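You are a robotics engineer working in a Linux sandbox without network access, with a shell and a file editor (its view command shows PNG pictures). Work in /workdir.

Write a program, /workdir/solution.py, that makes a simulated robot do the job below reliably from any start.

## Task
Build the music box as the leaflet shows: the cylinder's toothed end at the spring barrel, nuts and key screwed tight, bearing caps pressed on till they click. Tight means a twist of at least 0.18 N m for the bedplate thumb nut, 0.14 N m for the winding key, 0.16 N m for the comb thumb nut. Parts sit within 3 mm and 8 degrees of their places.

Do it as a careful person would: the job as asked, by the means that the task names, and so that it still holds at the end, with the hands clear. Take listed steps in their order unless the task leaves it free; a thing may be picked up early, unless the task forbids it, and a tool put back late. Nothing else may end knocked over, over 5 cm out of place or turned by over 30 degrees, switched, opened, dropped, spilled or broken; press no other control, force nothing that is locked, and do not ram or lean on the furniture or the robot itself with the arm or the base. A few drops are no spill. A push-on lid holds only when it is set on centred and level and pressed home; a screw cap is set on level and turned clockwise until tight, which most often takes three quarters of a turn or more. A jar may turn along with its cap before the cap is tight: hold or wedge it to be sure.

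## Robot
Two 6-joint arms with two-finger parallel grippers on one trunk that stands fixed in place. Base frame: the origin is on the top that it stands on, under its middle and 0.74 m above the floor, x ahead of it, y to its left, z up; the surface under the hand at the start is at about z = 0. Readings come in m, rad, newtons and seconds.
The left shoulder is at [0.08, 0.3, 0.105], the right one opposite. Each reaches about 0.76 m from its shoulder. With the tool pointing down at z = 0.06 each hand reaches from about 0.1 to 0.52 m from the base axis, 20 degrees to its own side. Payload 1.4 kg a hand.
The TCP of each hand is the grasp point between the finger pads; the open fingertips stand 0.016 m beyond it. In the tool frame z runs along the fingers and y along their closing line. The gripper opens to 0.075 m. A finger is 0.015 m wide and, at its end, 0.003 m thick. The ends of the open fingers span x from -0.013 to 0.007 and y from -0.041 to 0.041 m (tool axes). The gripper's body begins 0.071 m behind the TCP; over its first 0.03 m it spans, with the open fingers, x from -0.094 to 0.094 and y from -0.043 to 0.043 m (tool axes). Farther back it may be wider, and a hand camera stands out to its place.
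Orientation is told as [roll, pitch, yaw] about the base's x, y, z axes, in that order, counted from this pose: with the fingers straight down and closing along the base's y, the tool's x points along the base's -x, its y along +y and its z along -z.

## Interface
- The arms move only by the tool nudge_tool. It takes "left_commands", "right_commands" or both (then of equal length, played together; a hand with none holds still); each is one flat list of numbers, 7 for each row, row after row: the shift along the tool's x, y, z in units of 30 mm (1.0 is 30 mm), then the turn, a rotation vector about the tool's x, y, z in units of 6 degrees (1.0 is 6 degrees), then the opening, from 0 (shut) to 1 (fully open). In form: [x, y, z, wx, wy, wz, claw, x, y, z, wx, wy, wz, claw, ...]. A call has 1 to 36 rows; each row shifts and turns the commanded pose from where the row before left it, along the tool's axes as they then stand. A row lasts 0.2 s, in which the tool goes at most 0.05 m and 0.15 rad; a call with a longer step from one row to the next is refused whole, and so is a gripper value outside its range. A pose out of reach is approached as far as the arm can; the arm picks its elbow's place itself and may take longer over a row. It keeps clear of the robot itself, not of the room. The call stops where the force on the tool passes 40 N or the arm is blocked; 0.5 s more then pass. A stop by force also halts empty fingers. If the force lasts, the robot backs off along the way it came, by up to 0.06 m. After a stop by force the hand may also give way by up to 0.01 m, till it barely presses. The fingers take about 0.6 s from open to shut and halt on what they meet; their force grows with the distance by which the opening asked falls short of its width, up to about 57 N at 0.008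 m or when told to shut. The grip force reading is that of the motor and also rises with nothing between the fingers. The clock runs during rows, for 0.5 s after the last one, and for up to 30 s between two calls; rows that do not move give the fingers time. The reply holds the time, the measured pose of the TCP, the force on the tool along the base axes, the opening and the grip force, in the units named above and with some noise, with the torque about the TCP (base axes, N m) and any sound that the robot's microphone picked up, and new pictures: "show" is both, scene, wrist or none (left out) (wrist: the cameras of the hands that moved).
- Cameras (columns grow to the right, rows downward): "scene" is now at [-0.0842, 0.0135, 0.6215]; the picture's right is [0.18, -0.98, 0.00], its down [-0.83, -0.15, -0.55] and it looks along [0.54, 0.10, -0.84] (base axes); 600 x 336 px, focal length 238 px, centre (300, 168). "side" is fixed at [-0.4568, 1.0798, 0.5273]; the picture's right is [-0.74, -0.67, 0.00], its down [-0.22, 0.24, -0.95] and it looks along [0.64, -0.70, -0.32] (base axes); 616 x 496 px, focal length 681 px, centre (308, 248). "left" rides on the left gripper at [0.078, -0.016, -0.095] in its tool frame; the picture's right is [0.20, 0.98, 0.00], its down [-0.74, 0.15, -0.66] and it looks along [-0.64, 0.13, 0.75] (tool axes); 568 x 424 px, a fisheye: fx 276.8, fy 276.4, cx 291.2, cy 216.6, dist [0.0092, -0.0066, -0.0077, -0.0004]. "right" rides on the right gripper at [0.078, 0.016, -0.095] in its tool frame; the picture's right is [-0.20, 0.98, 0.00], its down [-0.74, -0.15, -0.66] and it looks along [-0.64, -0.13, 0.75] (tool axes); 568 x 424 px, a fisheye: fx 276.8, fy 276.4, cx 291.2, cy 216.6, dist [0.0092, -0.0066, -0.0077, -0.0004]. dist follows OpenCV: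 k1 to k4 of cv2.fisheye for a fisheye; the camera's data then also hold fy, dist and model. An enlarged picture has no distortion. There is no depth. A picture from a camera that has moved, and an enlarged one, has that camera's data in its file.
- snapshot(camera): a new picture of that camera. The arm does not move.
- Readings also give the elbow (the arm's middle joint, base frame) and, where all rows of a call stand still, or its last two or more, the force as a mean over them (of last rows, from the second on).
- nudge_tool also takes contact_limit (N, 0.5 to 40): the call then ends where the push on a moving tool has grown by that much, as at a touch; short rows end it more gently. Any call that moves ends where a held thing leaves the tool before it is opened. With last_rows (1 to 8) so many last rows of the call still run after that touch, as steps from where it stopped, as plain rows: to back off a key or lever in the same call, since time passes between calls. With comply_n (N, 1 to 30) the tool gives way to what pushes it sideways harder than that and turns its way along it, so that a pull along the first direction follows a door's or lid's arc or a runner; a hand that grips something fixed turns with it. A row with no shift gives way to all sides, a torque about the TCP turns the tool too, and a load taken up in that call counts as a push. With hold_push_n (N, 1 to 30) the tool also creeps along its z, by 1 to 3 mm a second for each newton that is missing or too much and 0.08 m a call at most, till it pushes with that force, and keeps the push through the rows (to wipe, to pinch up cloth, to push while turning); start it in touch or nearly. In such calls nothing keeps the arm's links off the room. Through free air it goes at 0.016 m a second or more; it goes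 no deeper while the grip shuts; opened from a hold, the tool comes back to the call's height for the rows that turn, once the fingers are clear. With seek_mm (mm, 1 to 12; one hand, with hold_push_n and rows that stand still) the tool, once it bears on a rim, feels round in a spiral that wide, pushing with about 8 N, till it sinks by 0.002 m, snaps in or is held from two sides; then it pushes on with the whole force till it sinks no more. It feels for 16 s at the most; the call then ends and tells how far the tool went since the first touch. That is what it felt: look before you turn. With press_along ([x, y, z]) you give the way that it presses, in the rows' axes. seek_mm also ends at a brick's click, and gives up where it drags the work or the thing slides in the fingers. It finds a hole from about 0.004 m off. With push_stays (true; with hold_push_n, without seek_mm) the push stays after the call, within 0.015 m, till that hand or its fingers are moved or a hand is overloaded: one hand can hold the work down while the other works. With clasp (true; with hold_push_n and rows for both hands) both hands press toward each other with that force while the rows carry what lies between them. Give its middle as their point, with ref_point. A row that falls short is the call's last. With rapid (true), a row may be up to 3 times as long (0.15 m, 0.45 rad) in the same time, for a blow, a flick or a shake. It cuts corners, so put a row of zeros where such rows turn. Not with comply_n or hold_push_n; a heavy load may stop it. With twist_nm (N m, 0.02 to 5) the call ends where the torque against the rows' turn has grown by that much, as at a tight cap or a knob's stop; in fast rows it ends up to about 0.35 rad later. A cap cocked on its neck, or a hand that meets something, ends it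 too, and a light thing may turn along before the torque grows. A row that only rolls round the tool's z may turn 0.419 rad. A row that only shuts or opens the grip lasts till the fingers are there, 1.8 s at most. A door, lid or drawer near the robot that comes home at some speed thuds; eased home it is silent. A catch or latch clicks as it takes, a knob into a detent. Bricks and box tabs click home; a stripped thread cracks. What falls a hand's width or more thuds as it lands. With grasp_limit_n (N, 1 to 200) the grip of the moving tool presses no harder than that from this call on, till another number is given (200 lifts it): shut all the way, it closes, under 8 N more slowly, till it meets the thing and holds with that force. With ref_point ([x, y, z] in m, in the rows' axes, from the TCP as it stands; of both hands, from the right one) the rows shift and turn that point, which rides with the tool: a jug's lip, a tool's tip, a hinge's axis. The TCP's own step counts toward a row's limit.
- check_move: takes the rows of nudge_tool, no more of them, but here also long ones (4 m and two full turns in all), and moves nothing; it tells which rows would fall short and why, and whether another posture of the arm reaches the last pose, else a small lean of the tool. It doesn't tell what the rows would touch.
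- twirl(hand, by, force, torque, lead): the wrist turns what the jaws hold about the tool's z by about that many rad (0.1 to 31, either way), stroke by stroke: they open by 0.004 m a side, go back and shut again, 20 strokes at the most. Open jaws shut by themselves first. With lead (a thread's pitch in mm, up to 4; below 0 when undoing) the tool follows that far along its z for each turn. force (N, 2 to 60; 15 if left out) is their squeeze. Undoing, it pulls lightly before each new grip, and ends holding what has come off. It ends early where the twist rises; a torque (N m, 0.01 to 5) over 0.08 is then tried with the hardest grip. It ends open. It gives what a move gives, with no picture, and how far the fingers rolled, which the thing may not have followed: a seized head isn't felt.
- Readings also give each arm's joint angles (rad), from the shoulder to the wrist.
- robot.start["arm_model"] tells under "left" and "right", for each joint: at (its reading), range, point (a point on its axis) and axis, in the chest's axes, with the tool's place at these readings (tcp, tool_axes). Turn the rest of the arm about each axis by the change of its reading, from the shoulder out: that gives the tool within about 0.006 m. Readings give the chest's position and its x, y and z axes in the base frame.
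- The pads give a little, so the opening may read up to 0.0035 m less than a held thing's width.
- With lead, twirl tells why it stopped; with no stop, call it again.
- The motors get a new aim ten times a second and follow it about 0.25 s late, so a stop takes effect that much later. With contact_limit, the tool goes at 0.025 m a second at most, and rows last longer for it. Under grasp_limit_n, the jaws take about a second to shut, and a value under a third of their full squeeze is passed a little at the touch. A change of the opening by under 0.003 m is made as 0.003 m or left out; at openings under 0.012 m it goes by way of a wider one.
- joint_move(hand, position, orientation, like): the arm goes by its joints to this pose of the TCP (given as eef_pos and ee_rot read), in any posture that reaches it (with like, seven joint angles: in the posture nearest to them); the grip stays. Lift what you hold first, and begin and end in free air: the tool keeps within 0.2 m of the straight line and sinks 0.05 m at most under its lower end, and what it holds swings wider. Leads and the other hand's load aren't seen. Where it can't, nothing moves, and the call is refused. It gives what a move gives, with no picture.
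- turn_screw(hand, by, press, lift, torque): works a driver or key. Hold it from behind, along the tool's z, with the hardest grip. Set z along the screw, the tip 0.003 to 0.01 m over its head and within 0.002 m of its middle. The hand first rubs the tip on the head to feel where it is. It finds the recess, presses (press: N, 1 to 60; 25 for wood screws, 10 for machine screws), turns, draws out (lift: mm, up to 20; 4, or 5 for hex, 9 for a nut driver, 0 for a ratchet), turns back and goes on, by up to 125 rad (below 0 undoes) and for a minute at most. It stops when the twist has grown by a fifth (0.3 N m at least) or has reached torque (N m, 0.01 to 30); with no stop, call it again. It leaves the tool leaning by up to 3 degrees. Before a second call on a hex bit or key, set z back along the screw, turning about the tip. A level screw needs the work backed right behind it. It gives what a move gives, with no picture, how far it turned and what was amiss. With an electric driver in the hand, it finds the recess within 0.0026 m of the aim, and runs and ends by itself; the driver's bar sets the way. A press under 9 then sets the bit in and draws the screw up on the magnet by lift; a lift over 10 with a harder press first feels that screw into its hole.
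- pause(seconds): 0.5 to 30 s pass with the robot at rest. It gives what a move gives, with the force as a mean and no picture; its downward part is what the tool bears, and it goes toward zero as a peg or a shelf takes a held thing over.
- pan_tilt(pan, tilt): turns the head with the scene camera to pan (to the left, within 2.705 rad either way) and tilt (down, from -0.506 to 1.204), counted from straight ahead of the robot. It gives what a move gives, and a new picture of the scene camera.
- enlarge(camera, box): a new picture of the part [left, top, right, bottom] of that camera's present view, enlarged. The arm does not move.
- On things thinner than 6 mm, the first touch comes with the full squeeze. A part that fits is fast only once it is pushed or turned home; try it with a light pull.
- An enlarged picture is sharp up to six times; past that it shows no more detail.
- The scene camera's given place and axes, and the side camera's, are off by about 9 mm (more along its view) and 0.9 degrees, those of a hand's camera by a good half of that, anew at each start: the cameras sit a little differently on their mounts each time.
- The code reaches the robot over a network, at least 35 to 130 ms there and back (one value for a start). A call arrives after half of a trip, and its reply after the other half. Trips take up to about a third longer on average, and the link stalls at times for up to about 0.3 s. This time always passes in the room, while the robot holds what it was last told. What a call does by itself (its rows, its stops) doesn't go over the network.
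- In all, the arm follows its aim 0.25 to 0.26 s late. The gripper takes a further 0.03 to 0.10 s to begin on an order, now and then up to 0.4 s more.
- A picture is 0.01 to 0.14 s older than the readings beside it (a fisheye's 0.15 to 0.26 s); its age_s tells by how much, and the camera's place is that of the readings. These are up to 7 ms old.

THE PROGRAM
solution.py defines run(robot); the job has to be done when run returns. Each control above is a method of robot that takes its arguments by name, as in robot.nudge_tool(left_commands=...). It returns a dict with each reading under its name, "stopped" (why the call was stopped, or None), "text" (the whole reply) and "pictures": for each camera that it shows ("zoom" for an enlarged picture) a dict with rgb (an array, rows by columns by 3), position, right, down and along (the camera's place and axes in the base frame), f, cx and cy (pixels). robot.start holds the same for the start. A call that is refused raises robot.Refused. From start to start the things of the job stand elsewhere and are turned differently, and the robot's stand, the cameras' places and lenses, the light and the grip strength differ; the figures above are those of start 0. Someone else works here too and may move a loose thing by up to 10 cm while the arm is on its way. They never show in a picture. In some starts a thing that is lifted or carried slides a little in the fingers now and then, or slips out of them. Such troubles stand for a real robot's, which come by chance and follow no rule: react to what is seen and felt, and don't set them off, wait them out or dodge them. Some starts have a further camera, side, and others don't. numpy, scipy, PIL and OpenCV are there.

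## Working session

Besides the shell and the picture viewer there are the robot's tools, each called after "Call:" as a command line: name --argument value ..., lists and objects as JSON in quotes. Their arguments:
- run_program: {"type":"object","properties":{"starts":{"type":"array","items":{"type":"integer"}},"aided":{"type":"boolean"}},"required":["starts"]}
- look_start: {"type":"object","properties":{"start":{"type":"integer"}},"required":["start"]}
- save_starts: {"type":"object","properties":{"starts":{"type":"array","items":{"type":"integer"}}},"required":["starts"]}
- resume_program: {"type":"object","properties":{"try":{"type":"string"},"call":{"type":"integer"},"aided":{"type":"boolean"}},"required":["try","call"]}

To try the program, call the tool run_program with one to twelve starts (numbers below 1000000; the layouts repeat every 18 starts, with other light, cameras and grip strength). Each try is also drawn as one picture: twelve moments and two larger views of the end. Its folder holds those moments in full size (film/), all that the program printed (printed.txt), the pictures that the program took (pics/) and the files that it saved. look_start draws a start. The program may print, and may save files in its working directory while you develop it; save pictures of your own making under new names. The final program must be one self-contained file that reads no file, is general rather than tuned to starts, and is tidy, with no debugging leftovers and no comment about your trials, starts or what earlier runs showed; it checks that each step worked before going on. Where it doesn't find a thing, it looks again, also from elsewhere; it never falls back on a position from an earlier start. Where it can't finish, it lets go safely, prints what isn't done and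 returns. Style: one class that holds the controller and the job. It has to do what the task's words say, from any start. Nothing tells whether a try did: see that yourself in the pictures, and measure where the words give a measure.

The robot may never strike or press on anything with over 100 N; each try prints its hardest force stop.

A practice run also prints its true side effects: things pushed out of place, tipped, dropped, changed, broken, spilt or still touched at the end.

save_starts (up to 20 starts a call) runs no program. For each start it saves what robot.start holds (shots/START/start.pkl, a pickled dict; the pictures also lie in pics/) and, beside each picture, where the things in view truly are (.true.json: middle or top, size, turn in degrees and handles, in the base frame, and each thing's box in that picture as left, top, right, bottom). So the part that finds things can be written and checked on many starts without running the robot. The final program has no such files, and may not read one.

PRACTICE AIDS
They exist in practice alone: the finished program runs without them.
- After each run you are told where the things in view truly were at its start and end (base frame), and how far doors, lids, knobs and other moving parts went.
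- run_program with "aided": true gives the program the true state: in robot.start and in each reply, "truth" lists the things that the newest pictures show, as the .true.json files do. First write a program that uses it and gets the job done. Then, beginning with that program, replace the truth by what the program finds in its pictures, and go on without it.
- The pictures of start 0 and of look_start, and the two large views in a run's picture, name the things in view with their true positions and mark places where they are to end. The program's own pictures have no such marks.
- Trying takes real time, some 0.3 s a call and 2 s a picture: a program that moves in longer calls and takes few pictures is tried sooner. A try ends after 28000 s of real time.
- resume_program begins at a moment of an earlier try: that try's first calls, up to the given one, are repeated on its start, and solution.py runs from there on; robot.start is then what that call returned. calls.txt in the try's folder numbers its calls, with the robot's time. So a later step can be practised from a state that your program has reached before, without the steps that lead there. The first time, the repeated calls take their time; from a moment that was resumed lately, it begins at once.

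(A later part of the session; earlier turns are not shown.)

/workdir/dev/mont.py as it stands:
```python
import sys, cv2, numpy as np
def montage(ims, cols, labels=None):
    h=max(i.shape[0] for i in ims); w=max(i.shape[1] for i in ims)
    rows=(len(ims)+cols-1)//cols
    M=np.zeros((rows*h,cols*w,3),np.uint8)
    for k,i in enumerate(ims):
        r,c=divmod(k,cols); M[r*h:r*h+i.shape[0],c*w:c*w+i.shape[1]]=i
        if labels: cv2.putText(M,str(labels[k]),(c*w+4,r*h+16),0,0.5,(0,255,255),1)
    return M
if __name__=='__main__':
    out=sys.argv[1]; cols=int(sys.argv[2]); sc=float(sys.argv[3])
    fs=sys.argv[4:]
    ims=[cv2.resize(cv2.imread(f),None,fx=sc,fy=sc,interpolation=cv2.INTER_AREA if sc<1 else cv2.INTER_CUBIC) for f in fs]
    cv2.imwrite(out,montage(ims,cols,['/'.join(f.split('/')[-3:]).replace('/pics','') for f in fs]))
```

View /workdir/dev/m2.png

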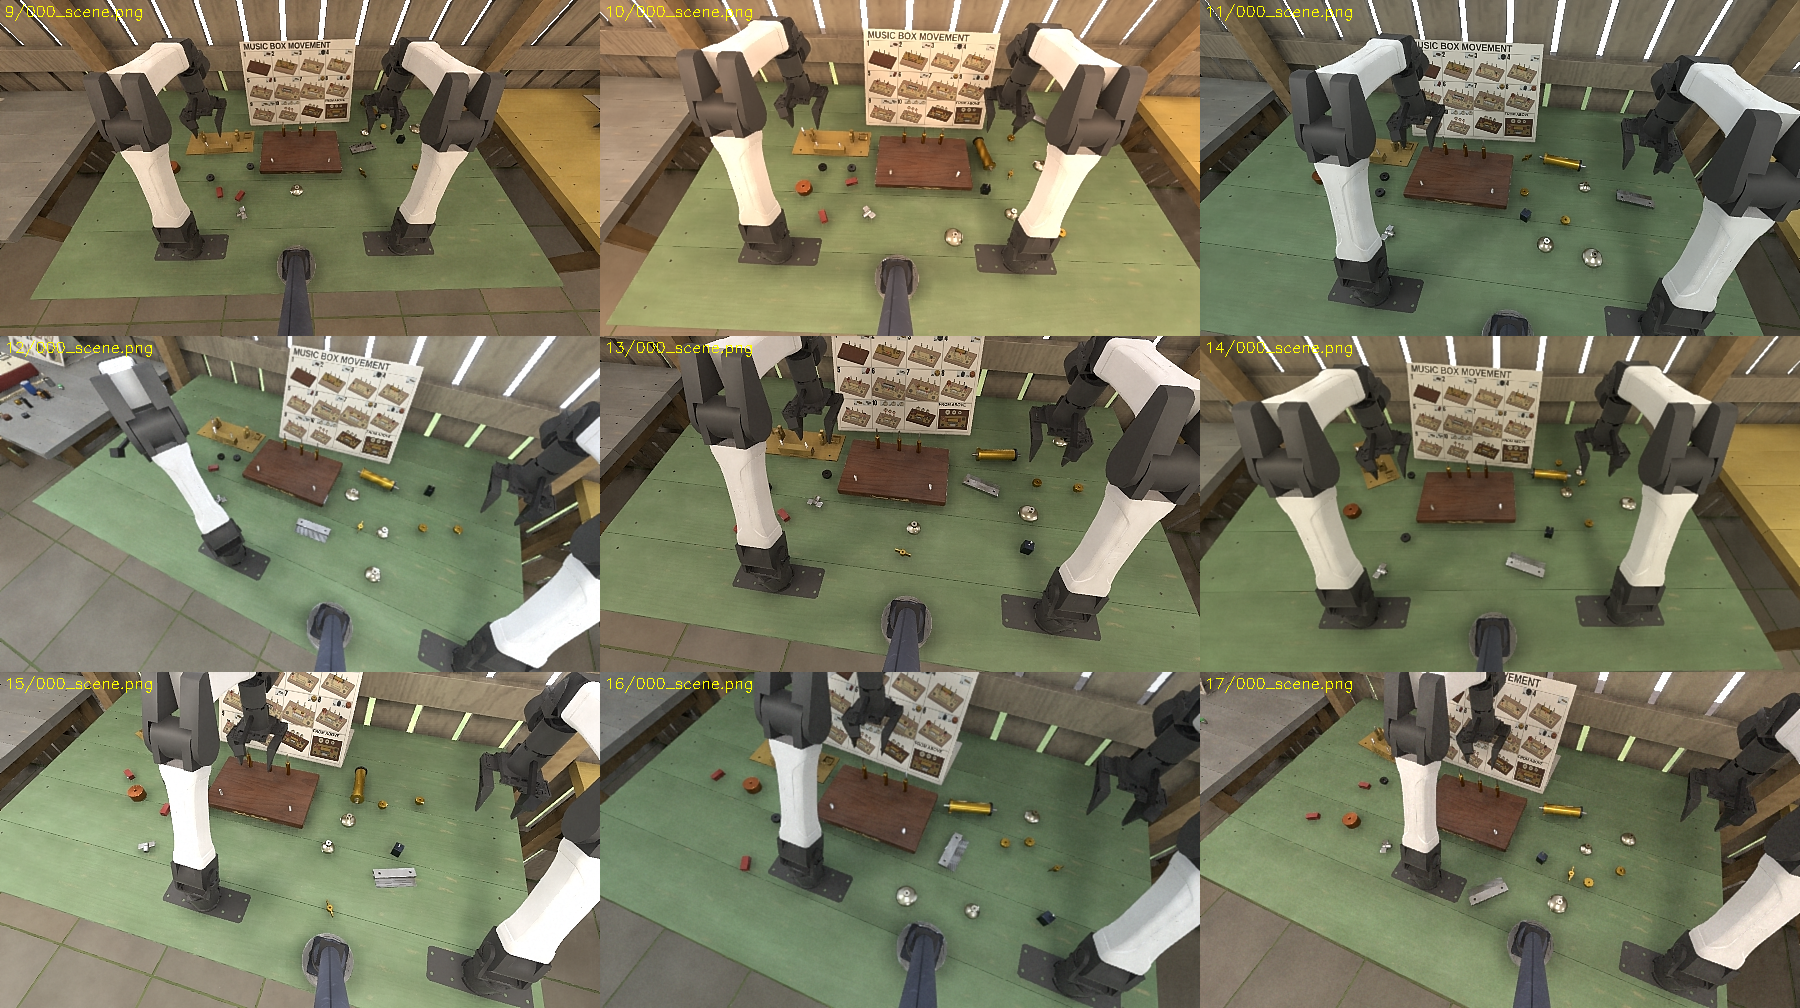

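View /workdir/runs/002_start0/pics/002_zoom.png

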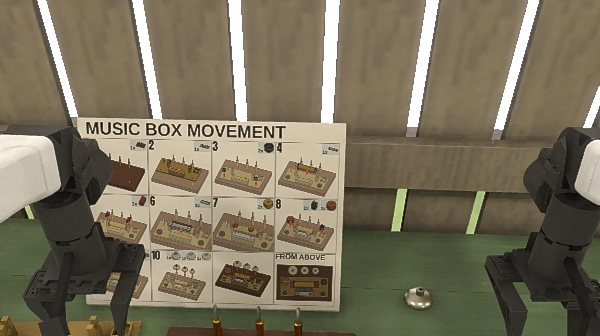

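View /workdir/runs/002_start0/film.png

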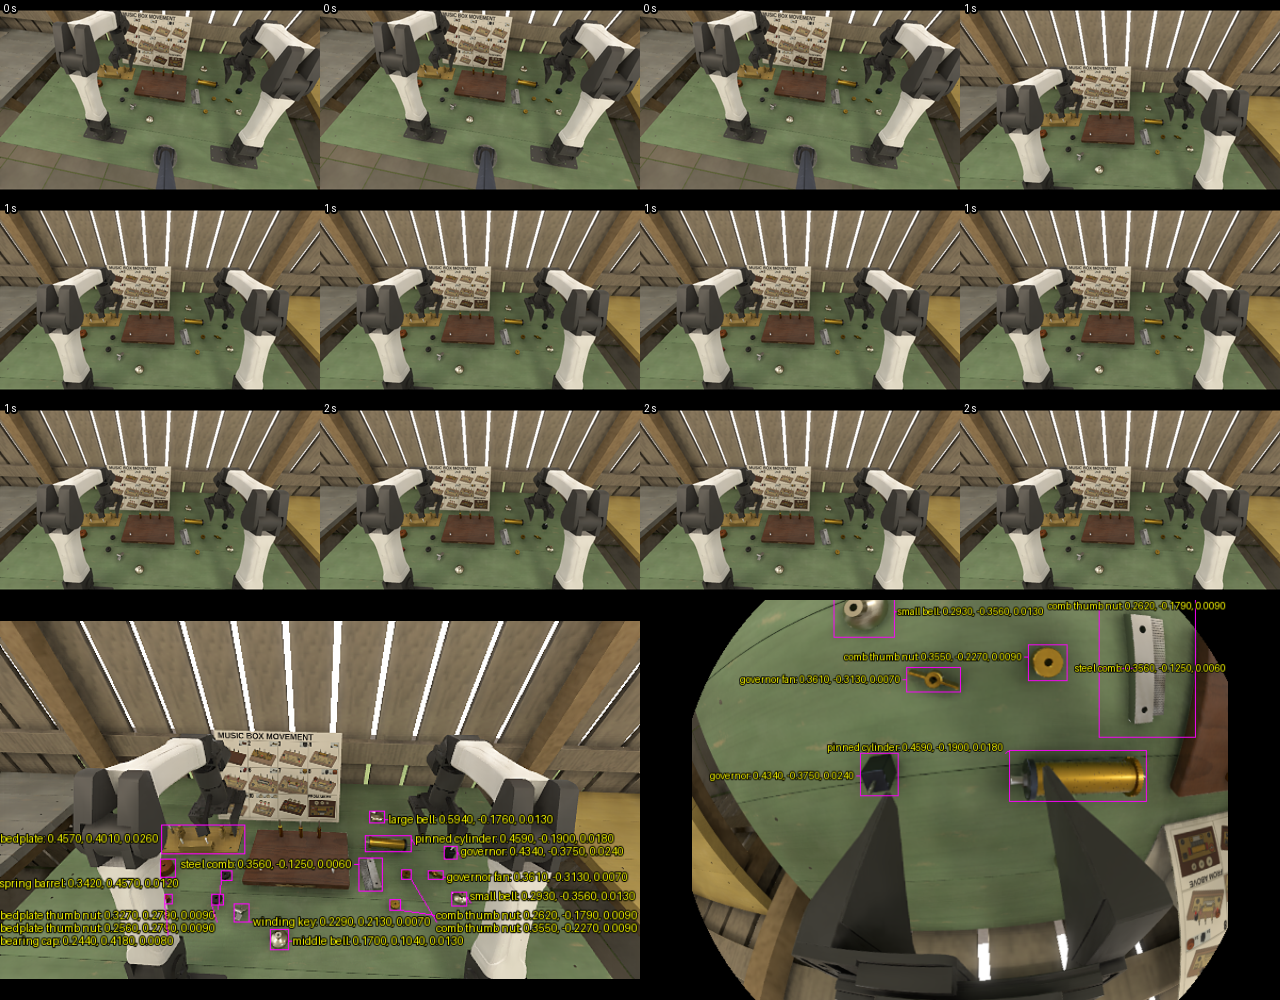

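```bash
cd /workdir; cat > solution.py <<'E'
def run(robot):
    for y in (38,66,94):
        for x in (262,328):
            r = robot.enlarge(camera='scene', box=[x,y,x+72,y+40])
    r = robot.enlarge(camera='scene', box=[270,120,380,195])
    r = robot.enlarge(camera='scene', box=[185,115,280,170])
    r = robot.enlarge(camera='scene', box=[190,160,290,225])
    r = robot.enlarge(camera='scene', box=[360,125,460,200])
    r = robot.enlarge(camera='left', box=[150,0,568,312])
    r = robot.enlarge(camera='right', box=[150,0,568,312])
E
```

```text
(no output)
```

Call:
run_program --starts '[10]' --aided true

```text
start 10: the program ran to its end; ended at 1 s after 12 calls; force stops 0; side effects: none; picture: runs/003_start10/film.png
truly, at the start (base frame, m): bedplate middle [0.42, 0.235, 0.026], turned -90.0 degrees; spring barrel middle [0.237, 0.283, 0.012], turned -107.0 degrees; pinned cylinder middle [0.387, -0.27, 0.018], turned 11.0 degrees; steel comb middle [0.567, -0.518, 0.006], turned -130.0 degrees; governor middle [0.254, -0.254, 0.024], turned 174.0 degrees; governor fan middle [0.316, -0.346, 0.007], turned 149.0 degrees; large bell middle [0.111, -0.148, 0.013], turned -29.0 degrees; middle bell middle [0.355, -0.453, 0.013], turned 106.0 degrees; small bell middle [0.183, -0.319, 0.013], turned 101.0 degrees; bedplate thumb nut middle [0.314, 0.153, 0.009], turned -11.0 degrees; bedplate thumb nut middle [0.313, 0.245, 0.009], turned -92.0 degrees; winding key middle [0.167, 0.089, 0.007], turned 45.0 degrees; bearing cap middle [0.267, 0.148, 0.008], turned 20.0 degrees; bearing cap middle [0.153, 0.21, 0.008], turned 117.0 degrees; comb thumb nut middle [0.464, -0.38, 0.009], turned 18.0 degrees; comb thumb nut middle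 [0.13, -0.436, 0.009], turned -96.0 degrees
truly, at the end (base frame, m): bedplate middle [0.42, 0.235, 0.026], turned -90.0 degrees; spring barrel middle [0.237, 0.283, 0.012], turned -107.0 degrees; pinned cylinder middle [0.387, -0.27, 0.018], turned 11.0 degrees; steel comb middle [0.567, -0.518, 0.006], turned -130.0 degrees; governor middle [0.254, -0.254, 0.024], turned 174.0 degrees; governor fan middle [0.316, -0.346, 0.007], turned 149.0 degrees; large bell middle [0.111, -0.148, 0.013], turned -29.0 degrees; middle bell middle [0.355, -0.453, 0.013], turned 106.0 degrees; small bell middle [0.183, -0.319, 0.013], turned 101.0 degrees; bedplate thumb nut middle [0.314, 0.153, 0.009], turned -11.0 degrees; bedplate thumb nut middle [0.313, 0.245, 0.009], turned -92.0 degrees; winding key middle [0.167, 0.089, 0.007], turned 45.0 degrees; bearing cap middle [0.267, 0.148, 0.008], turned 20.0 degrees; bearing cap middle [0.153, 0.21, 0.008], turned 117.0 degrees; comb thumb nut middle [0.464, -0.38, 0.009], turned 18.0 degrees; comb thumb nut middle [0.13, -0.436, 0.009], turned -96.0 degrees
```

```bash
cd /workdir; python3 dev/mont.py dev/m1.png 2 1.5 runs/003_start10/pics/00[1-6]_zoom.png; python3 dev/mont.py dev/m2.png 2 1.4 runs/003_start10/pics/00[7-9]_zoom.png runs/003_start10/pics/01[0-2]_zoom.png
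```

```text
(no output)
```

View /workdir/dev/m1.png

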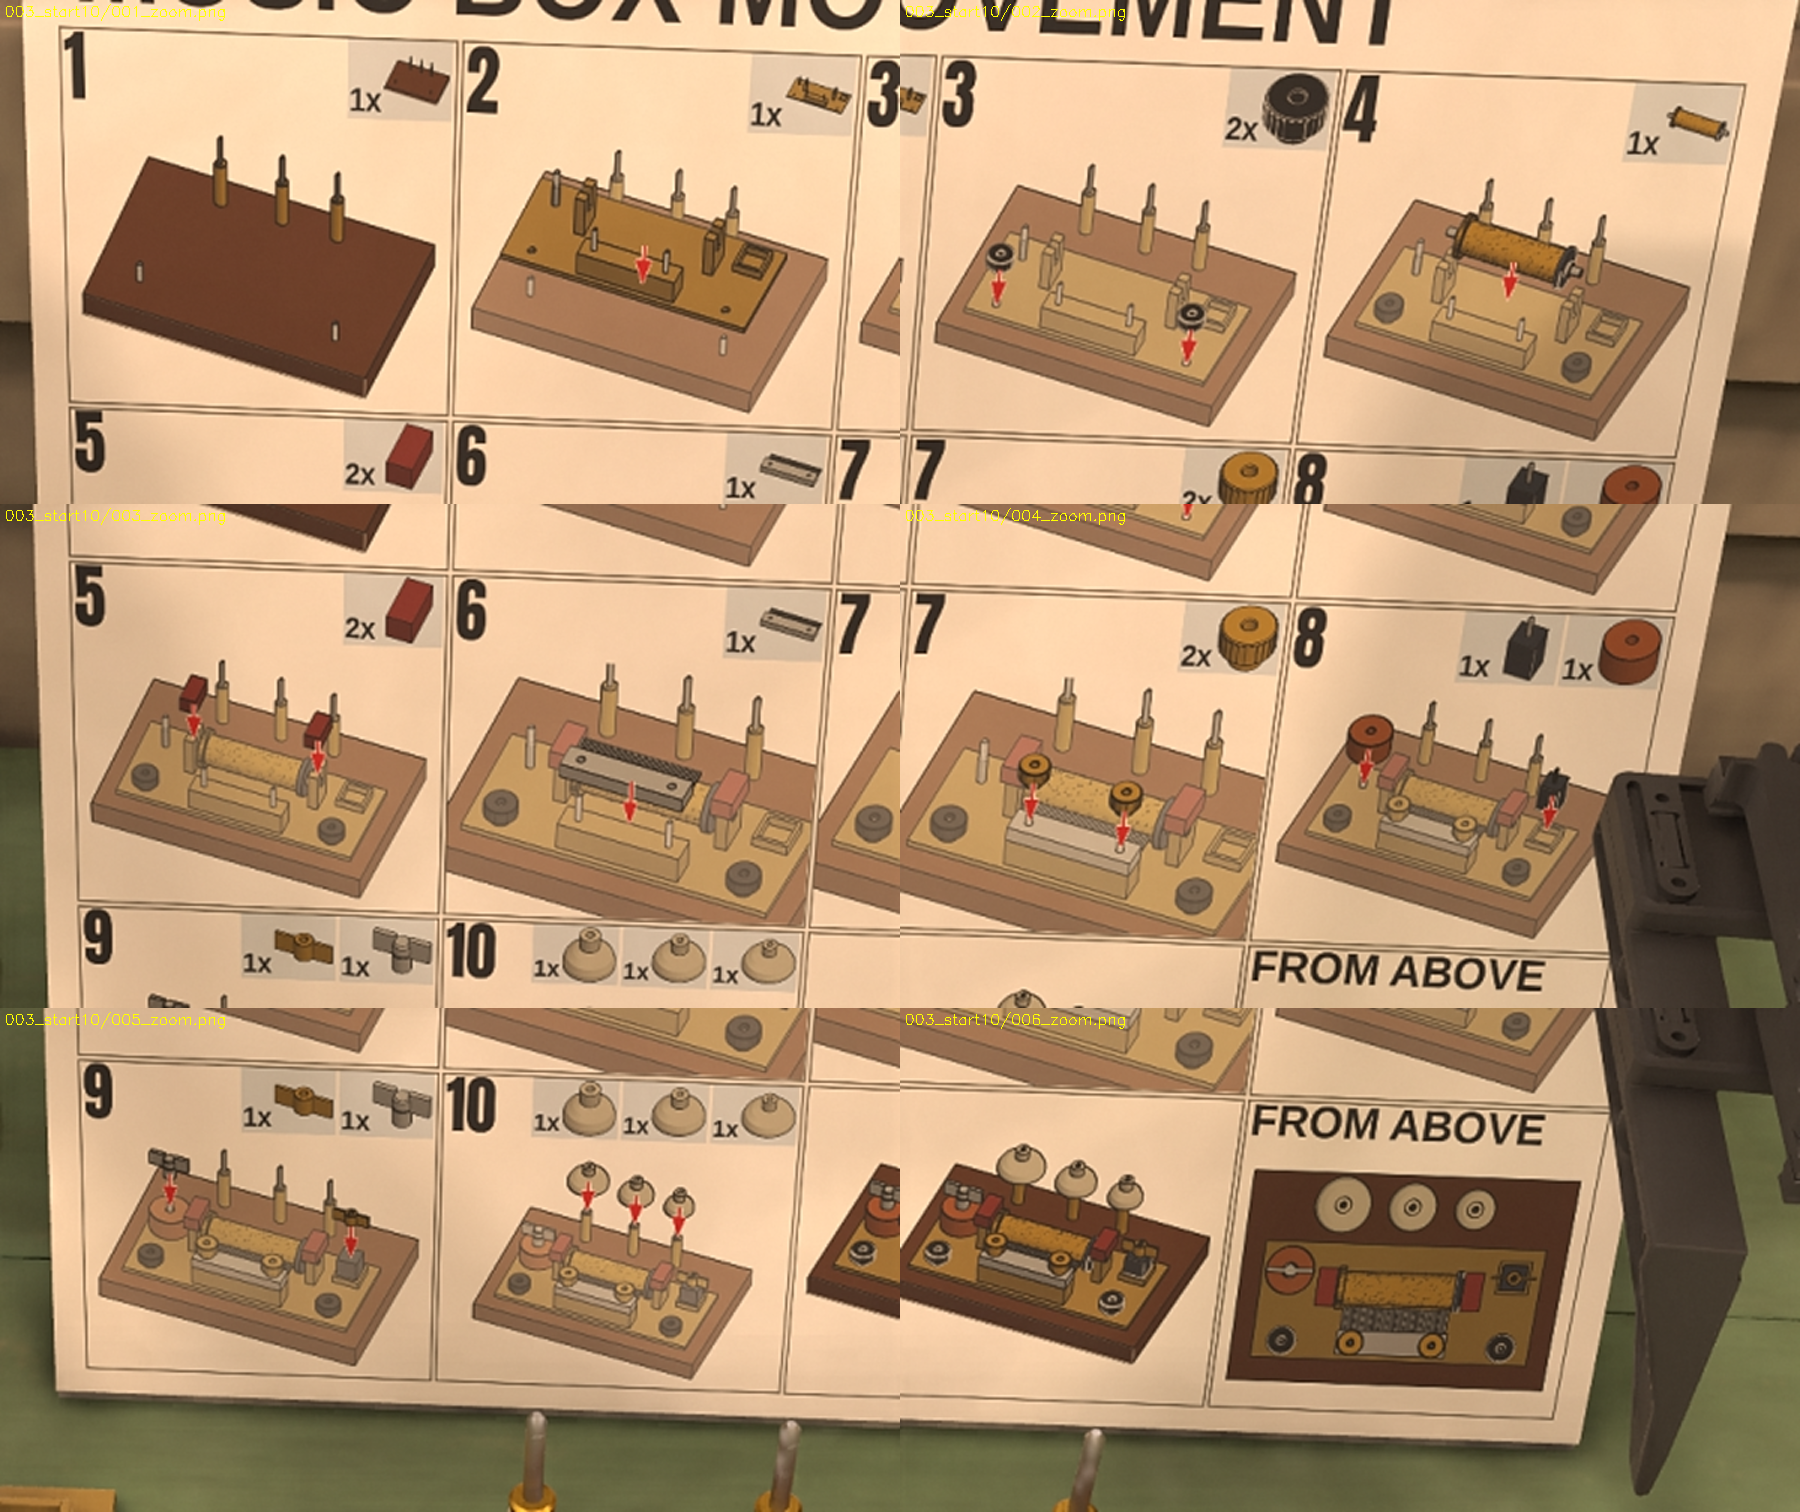

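View /workdir/dev/m2.png

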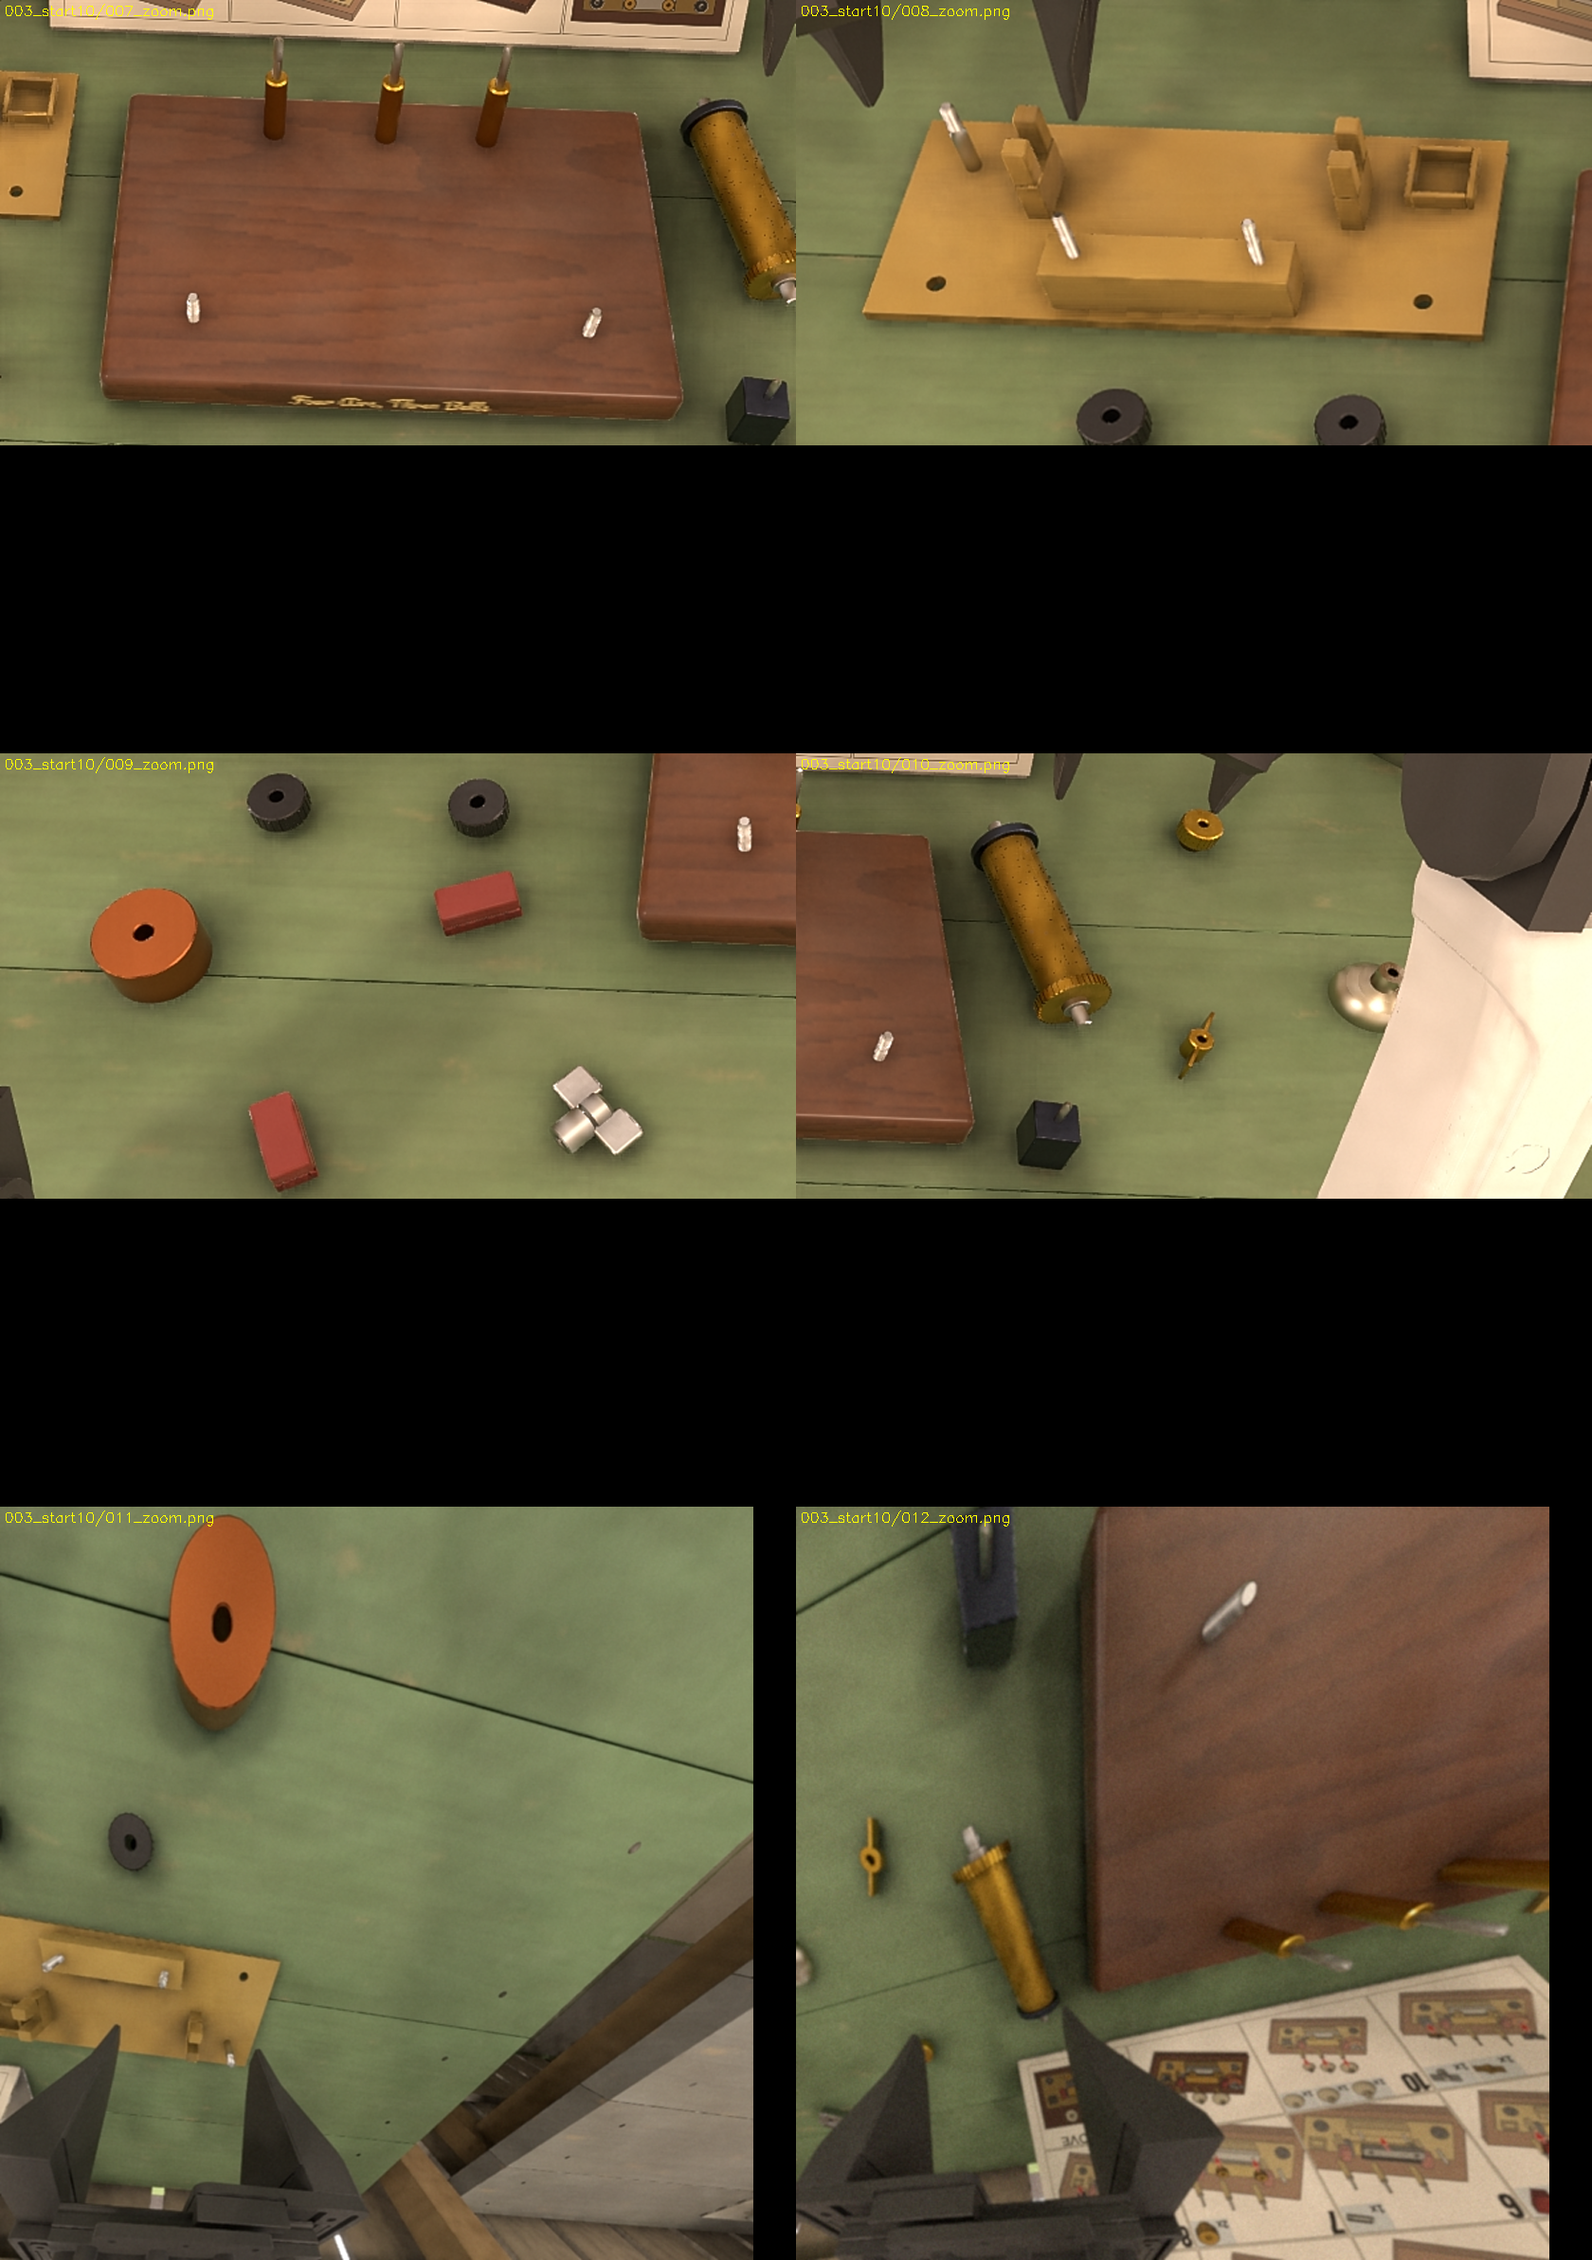

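```bash
cd /workdir
cat > dev/stats.py <<'E'
import json,glob,pickle,numpy as np
allp={}
for s in range(18):
    th={}
    for f in sorted(glob.glob(f'shots/{s}/pics/*.true.json')):
        for t in json.load(open(f))['things']:
            th[(t['name'],tuple(t['centre']))]=t
    d=pickle.load(open(f'shots/{s}/start.pkl','rb'))
    print(s,len(th),list(d['pictures']),'L',np.round(d['left_eef_pos'],2),'R',np.round(d['right_eef_pos'],2),'f',d['pictures']['scene']['f'],d['pictures']['left']['f'],np.round(d['pictures']['scene']['position'],2),d['head pan, tilt'], d['arm_model']['left']['point'][0], d['chest position'])
    for (n,c),t in th.items(): allp.setdefault(n,[]).append((s,c,t['yaw'],t['tilt'],t['size']))
for n,v in allp.items():
    print(n,set(tuple(x[4]) for x in v),set(x[3] for x in v))
    dl=[np.hypot(x[1][0]-0.06,x[1][1]-0.3) for x in v]; dr=[np.hypot(x[1][0]-0.06,x[1][1]+0.3) for x in v]
    print('   dL',' '.join('%.2f'%a for a in dl)); print('   dR',' '.join('%.2f'%a for a in dr))
print([ (x[0],x[1][:2],x[2]) for x in allp['bedplate']])
print([ (x[0],x[1][:2],x[2]) for x in allp['winding key']])
E
python3 dev/stats.py
```

```text
0 16 ['scene', 'right', 'left', 'side'] L [0.39 0.29 0.12] R [ 0.4  -0.29  0.12] f 237.9 276.8 [-0.08  0.01  0.62] [0.176, 0.995] [0.06, 0.3, -0.0409] [-0.0001, -0.0, 0.105]
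1 16 ['scene', 'right', 'left', 'side'] L [0.4  0.29 0.11] R [ 0.4  -0.29  0.12] f 269.8 276.8 [-0.09 -0.01  0.62] [-0.154, 1.031] [0.06, 0.3, -0.0409] [0.0, -0.0001, 0.105]
2 16 ['scene', 'right', 'left', 'side'] L [0.19 0.63 0.11] R [ 0.4  -0.29  0.12] f 214.8 276.8 [-0.09  0.04  0.63] [0.504, 0.901] [0.06, 0.3, -0.0409] [-0.0002, 0.0001, 0.1049]
3 16 ['scene', 'right', 'left', 'side'] L [0.4  0.29 0.11] R [ 0.4  -0.29  0.12] f 276.7 276.8 [-0.09  0.04  0.63] [0.469, 0.923] [0.06, 0.3, -0.0409] [0.0, 0.0002, 0.1051]
4 16 ['scene', 'right', 'left', 'side'] L [0.4  0.29 0.11] R [ 0.4  -0.29  0.12] f 226.6 276.8 [-0.08  0.03  0.63] [0.349, 0.855] [0.06, 0.3, -0.0409] [0.0, -0.0, 0.105]
5 16 ['scene', 'right', 'left', 'side'] L [0.4  0.29 0.12] R [ 0.4  -0.29  0.12] f 217.9 276.8 [-0.08  0.04  0.63] [0.419, 0.833] [0.06, 0.3, -0.0409] [-0.0, -0.0001, 0.105]
6 16 ['scene', 'right', 'left', 'side'] L [0.4  0.29 0.11] R [ 0.4  -0.29  0.12] f 270.4 276.8 [-0.09  0.03  0.63] [0.414, 0.944] [0.06, 0.3, -0.0409] [0.0, 0.0, 0.1051]
7 16 ['scene', 'right', 'left', 'side'] L [0.4  0.29 0.11] R [ 0.4  -0.29  0.12] f 258.8 276.8 [-0.09  0.01  0.62] [0.073, 1.03] [0.06, 0.3, -0.0409] [-0.0, -0.0001, 0.1049]
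8 16 ['scene', 'right', 'left', 'side'] L [0.4  0.29 0.11] R [ 0.4  -0.29  0.12] f 245.2 276.8 [-0.09  0.04  0.63] [0.539, 0.922] [0.06, 0.3, -0.0409] [0.0001, 0.0, 0.1049]
9 16 ['scene', 'right', 'left', 'side'] L [0.4  0.29 0.12] R [ 0.4  -0.29  0.12] f 202.8 276.8 [-0.08 -0.    0.62] [-0.026, 0.986] [0.06, 0.3, -0.0409] [-0.0001, 0.0001, 0.1051]
10 16 ['scene', 'right', 'left', 'side'] L [0.4  0.29 0.11] R [ 0.4  -0.3   0.12] f 233.8 276.8 [-0.08  0.    0.62] [0.035, 0.991] [0.06, 0.3, -0.0409] [-0.0, 0.0001, 0.1048]
11 16 ['scene', 'right', 'left', 'side'] L [0.4  0.29 0.12] R [ 0.4  -0.29  0.13] f 266.2 276.8 [-0.07  0.01  0.63] [0.115, 0.86] [0.06, 0.3, -0.0409] [0.0001, -0.0001, 0.1049]
12 16 ['scene', 'right', 'left', 'side'] L [0.19 0.63 0.11] R [ 0.4  -0.29  0.12] f 237.8 276.8 [-0.09  0.03  0.62] [0.431, 0.977] [0.06, 0.3, -0.0409] [-0.0001, 0.0002, 0.1051]
13 16 ['scene', 'right', 'left', 'side'] L [0.4  0.29 0.11] R [ 0.4  -0.29  0.12] f 276.0 276.8 [-0.08  0.01  0.62] [0.152, 0.991] [0.06, 0.3, -0.0409] [0.0001, -0.0, 0.105]
14 16 ['scene', 'right', 'left', 'side'] L [0.4  0.29 0.11] R [ 0.4  -0.29  0.12] f 239.8 276.8 [-0.08 -0.    0.63] [-0.003, 0.923] [0.06, 0.3, -0.0409] [-0.0001, 0.0, 0.1049]
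15 16 ['scene', 'right', 'left', 'side'] L [0.4  0.29 0.11] R [ 0.4  -0.29  0.12] f 277.8 276.8 [-0.09  0.02  0.62] [0.278, 1.004] [0.06, 0.3, -0.0409] [0.0, -0.0001, 0.1052]
16 16 ['scene', 'right', 'left', 'side'] L [0.4  0.29 0.11] R [ 0.4  -0.29  0.12] f 270.1 276.8 [-0.09  0.02  0.62] [0.36, 1.075] [0.06, 0.3, -0.0409] [0.0002, 0.0001, 0.1049]
17 16 ['scene', 'right', 'left', 'side'] L [0.4  0.29 0.11] R [ 0.4  -0.29  0.12] f 246.4 276.8 [-0.09  0.03  0.62] [0.372, 1.056] [0.06, 0.3, -0.0409] [-0.0001, -0.0001, 0.105]
bedplate {(0.252, 0.106, 0.052)} {0}
   dL 0.41 0.43 0.50 0.55 0.49 0.54 0.47 0.54 0.52 0.39 0.37 0.45 0.50 0.42 0.53 0.59 0.39 0.55
   dR 0.81 0.64 0.98 1.05 0.97 1.04 0.93 0.83 1.06 0.71 0.64 0.89 0.98 0.80 0.89 1.07 0.89 1.05
spring barrel {(0.044, 0.044, 0.024)} {0}
   dL 0.32 0.31 0.49 0.51 0.50 0.57 0.42 0.42 0.51 0.30 0.18 0.40 0.44 0.32 0.31 0.40 0.33 0.31
   dR 0.81 0.59 1.03 1.07 1.05 1.14 0.97 0.85 1.11 0.79 0.61 0.93 1.00 0.83 0.78 0.96 0.90 0.90
pinned cylinder {(0.141, 0.037, 0.037)} {0}
   dL 0.63 0.90 0.57 0.54 0.63 0.51 0.66 0.77 0.39 0.85 0.66 0.60 0.51 0.67 0.64 0.51 0.45 0.43
   dR 0.41 0.55 0.56 0.51 0.66 0.55 0.60 0.51 0.49 0.57 0.33 0.46 0.52 0.45 0.44 0.53 0.44 0.46
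steel comb {(0.1, 0.044, 0.012)} {0}
   dL 0.52 0.74 0.26 0.44 0.65 0.66 0.47 0.31 0.58 0.67 0.96 0.70 0.23 0.57 0.40 0.45 0.36 0.16
   dR 0.34 0.33 0.44 0.49 0.50 0.51 0.47 0.36 0.55 0.36 0.55 0.33 0.46 0.36 0.24 0.25 0.35 0.44
governor {(0.022, 0.022, 0.047)} {0}
   dL 0.77 0.88 0.48 0.38 0.60 0.39 0.41 0.89 0.09 0.82 0.59 0.39 0.63 0.58 0.50 0.48 0.54 0.31
   dR 0.38 0.40 0.46 0.46 0.27 0.50 0.38 0.43 0.57 0.41 0.20 0.36 0.47 0.15 0.25 0.31 0.12 0.37
governor fan {(0.04, 0.013, 0.014)} {0}
   dL 0.68 0.81 0.41 0.58 0.37 0.57 0.41 0.77 0.47 0.59 0.69 0.54 0.37 0.29 0.72 0.29 0.60 0.38
   dR 0.30 0.36 0.33 0.36 0.30 0.32 0.25 0.30 0.24 0.25 0.26 0.53 0.38 0.34 0.40 0.32 0.24 0.29
large bell {(0.05, 0.05, 0.026)} {0}
   dL 0.72 0.32 0.58 0.12 0.46 0.29 0.17 0.58 0.41 0.93 0.45 0.50 0.41 0.63 0.79 0.21 0.23 0.34
   dR 0.55 0.37 0.41 0.57 0.36 0.39 0.56 0.26 0.36 0.50 0.16 0.18 0.50 0.25 0.34 0.74 0.37 0.27
middle bell {(0.043, 0.043, 0.026)} {0}
   dL 0.22 0.74 0.34 0.70 0.22 0.41 0.32 0.67 0.25 0.35 0.81 0.40 0.38 0.89 0.65 0.41 0.60 0.57
   dR 0.42 0.22 0.27 0.65 0.47 0.35 0.32 0.39 0.46 0.34 0.33 0.28 0.26 0.54 0.36 0.44 0.39 0.34
small bell {(0.036, 0.036, 0.026)} {0}
   dL 0.70 0.50 0.73 0.31 0.42 0.21 0.44 0.86 0.35 0.73 0.63 0.59 0.43 0.34 0.75 0.32 0.39 0.44
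   dR 0.24 0.24 0.59 0.37 0.29 0.46 0.33 0.36 0.41 0.44 0.12 0.37 0.34 0.35 0.45 0.41 0.23 0.33
bedplate thumb nut {(0.026, 0.026, 0.018)} {0}
   dL 0.27 0.20 0.33 0.27 0.26 0.31 0.36 0.30 0.35 0.31 0.39 0.35 0.19 0.37 0.30 0.22 0.35 0.40 0.31 0.23 0.29 0.26 0.32 0.26 0.36 0.38 0.30 0.26 0.20 0.43 0.34 0.40 0.25 0.19 0.36 0.39
   dR 0.64 0.61 0.45 0.47 0.79 0.81 0.89 0.83 0.87 0.86 0.91 0.86 0.65 0.85 0.61 0.68 0.86 0.96 0.54 0.64 0.52 0.60 0.77 0.74 0.85 0.89 0.64 0.76 0.58 0.72 0.83 0.92 0.77 0.76 0.84 0.94
winding key {(0.042, 0.014, 0.028)} {90}
   dL 0.19 0.31 0.31 0.28 0.15 0.29 0.19 0.22 0.17 0.16 0.24 0.14 0.19 0.21 0.10 0.22 0.10 0.16
   dR 0.54 0.29 0.87 0.84 0.70 0.85 0.71 0.54 0.76 0.48 0.40 0.64 0.75 0.61 0.60 0.81 0.68 0.76
bearing cap {(0.017, 0.035, 0.015)} {0}
   dL 0.22 0.09 0.21 0.31 0.34 0.45 0.20 0.38 0.35 0.39 0.23 0.44 0.27 0.45 0.33 0.35 0.20 0.49 0.20 0.18 0.26 0.13 0.28 0.21 0.33 0.33 0.16 0.18 0.24 0.28 0.30 0.49 0.16 0.43 0.41 0.43
   dR 0.74 0.66 0.47 0.69 0.87 1.03 0.76 0.95 0.91 0.96 0.83 1.02 0.84 1.03 0.56 0.67 0.80 1.07 0.51 0.58 0.49 0.52 0.81 0.76 0.87 0.91 0.66 0.75 0.79 0.82 0.85 1.04 0.76 1.01 0.98 1.03
comb thumb nut {(0.023, 0.023, 0.018)} {0}
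   dL 0.52 0.60 0.83 0.94 0.47 0.60 0.42 0.63 0.39 0.65 0.35 0.52 0.54 0.64 0.70 0.82 0.49 0.52 0.81 0.78 0.79 0.74 0.43 0.48 0.54 0.64 0.71 0.80 0.72 0.62 0.52 0.62 0.55 0.49 0.42 0.51
   dR 0.24 0.30 0.42 0.52 0.57 0.29 0.35 0.46 0.48 0.39 0.43 0.45 0.37 0.47 0.34 0.42 0.48 0.22 0.47 0.29 0.41 0.15 0.42 0.29 0.33 0.34 0.35 0.37 0.49 0.24 0.45 0.44 0.31 0.31 0.25 0.24
[(0, (0.457, 0.401), -86.0), (1, (0.47, 0.185), -90.0), (2, (0.466, 0.588), -89.0), (3, (0.478, 0.664), 85.0), (4, (0.467, 0.581), -93.0), (5, (0.456, 0.663), -85.0), (6, (0.47, 0.535), -90.0), (7, (0.602, 0.324), -177.0), (8, (0.383, 0.711), 93.0), (9, (0.453, 0.291), -87.0), (10, (0.42, 0.235), -90.0), (11, (0.47, 0.485), -90.0), (12, (0.47, 0.585), -90.0), (13, (0.47, 0.385), -90.0), (14, (0.57, 0.426), -151.0), (15, (0.524, 0.659), 67.0), (16, (0.37, 0.535), -90.0), (17, (0.453, 0.679), -101.0)]
[(0, (0.229, 0.213), -20.0), (1, (0.078, -0.01), 98.0), (2, (0.233, 0.554), 4.0), (3, (0.229, 0.52), -142.0), (4, (0.174, 0.393), 48.0), (5, (0.23, 0.535), 124.0), (6, (0.231, 0.393), -141.0), (7, (0.259, 0.202), 27.0), (8, (-0.007, 0.459), 8.0), (9, (0.156, 0.171), 24.0), (10, (0.167, 0.089), 45.0), (11, (0.193, 0.324), 169.0), (12, (0.193, 0.442), -39.0), (13, (0.269, 0.277), -102.0), (14, (0.158, 0.288), 160.0), (15, (0.14, 0.507), 119.0), (16, (0.132, 0.372), -8.0), (17, (0.098, 0.457), -157.0)]
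```

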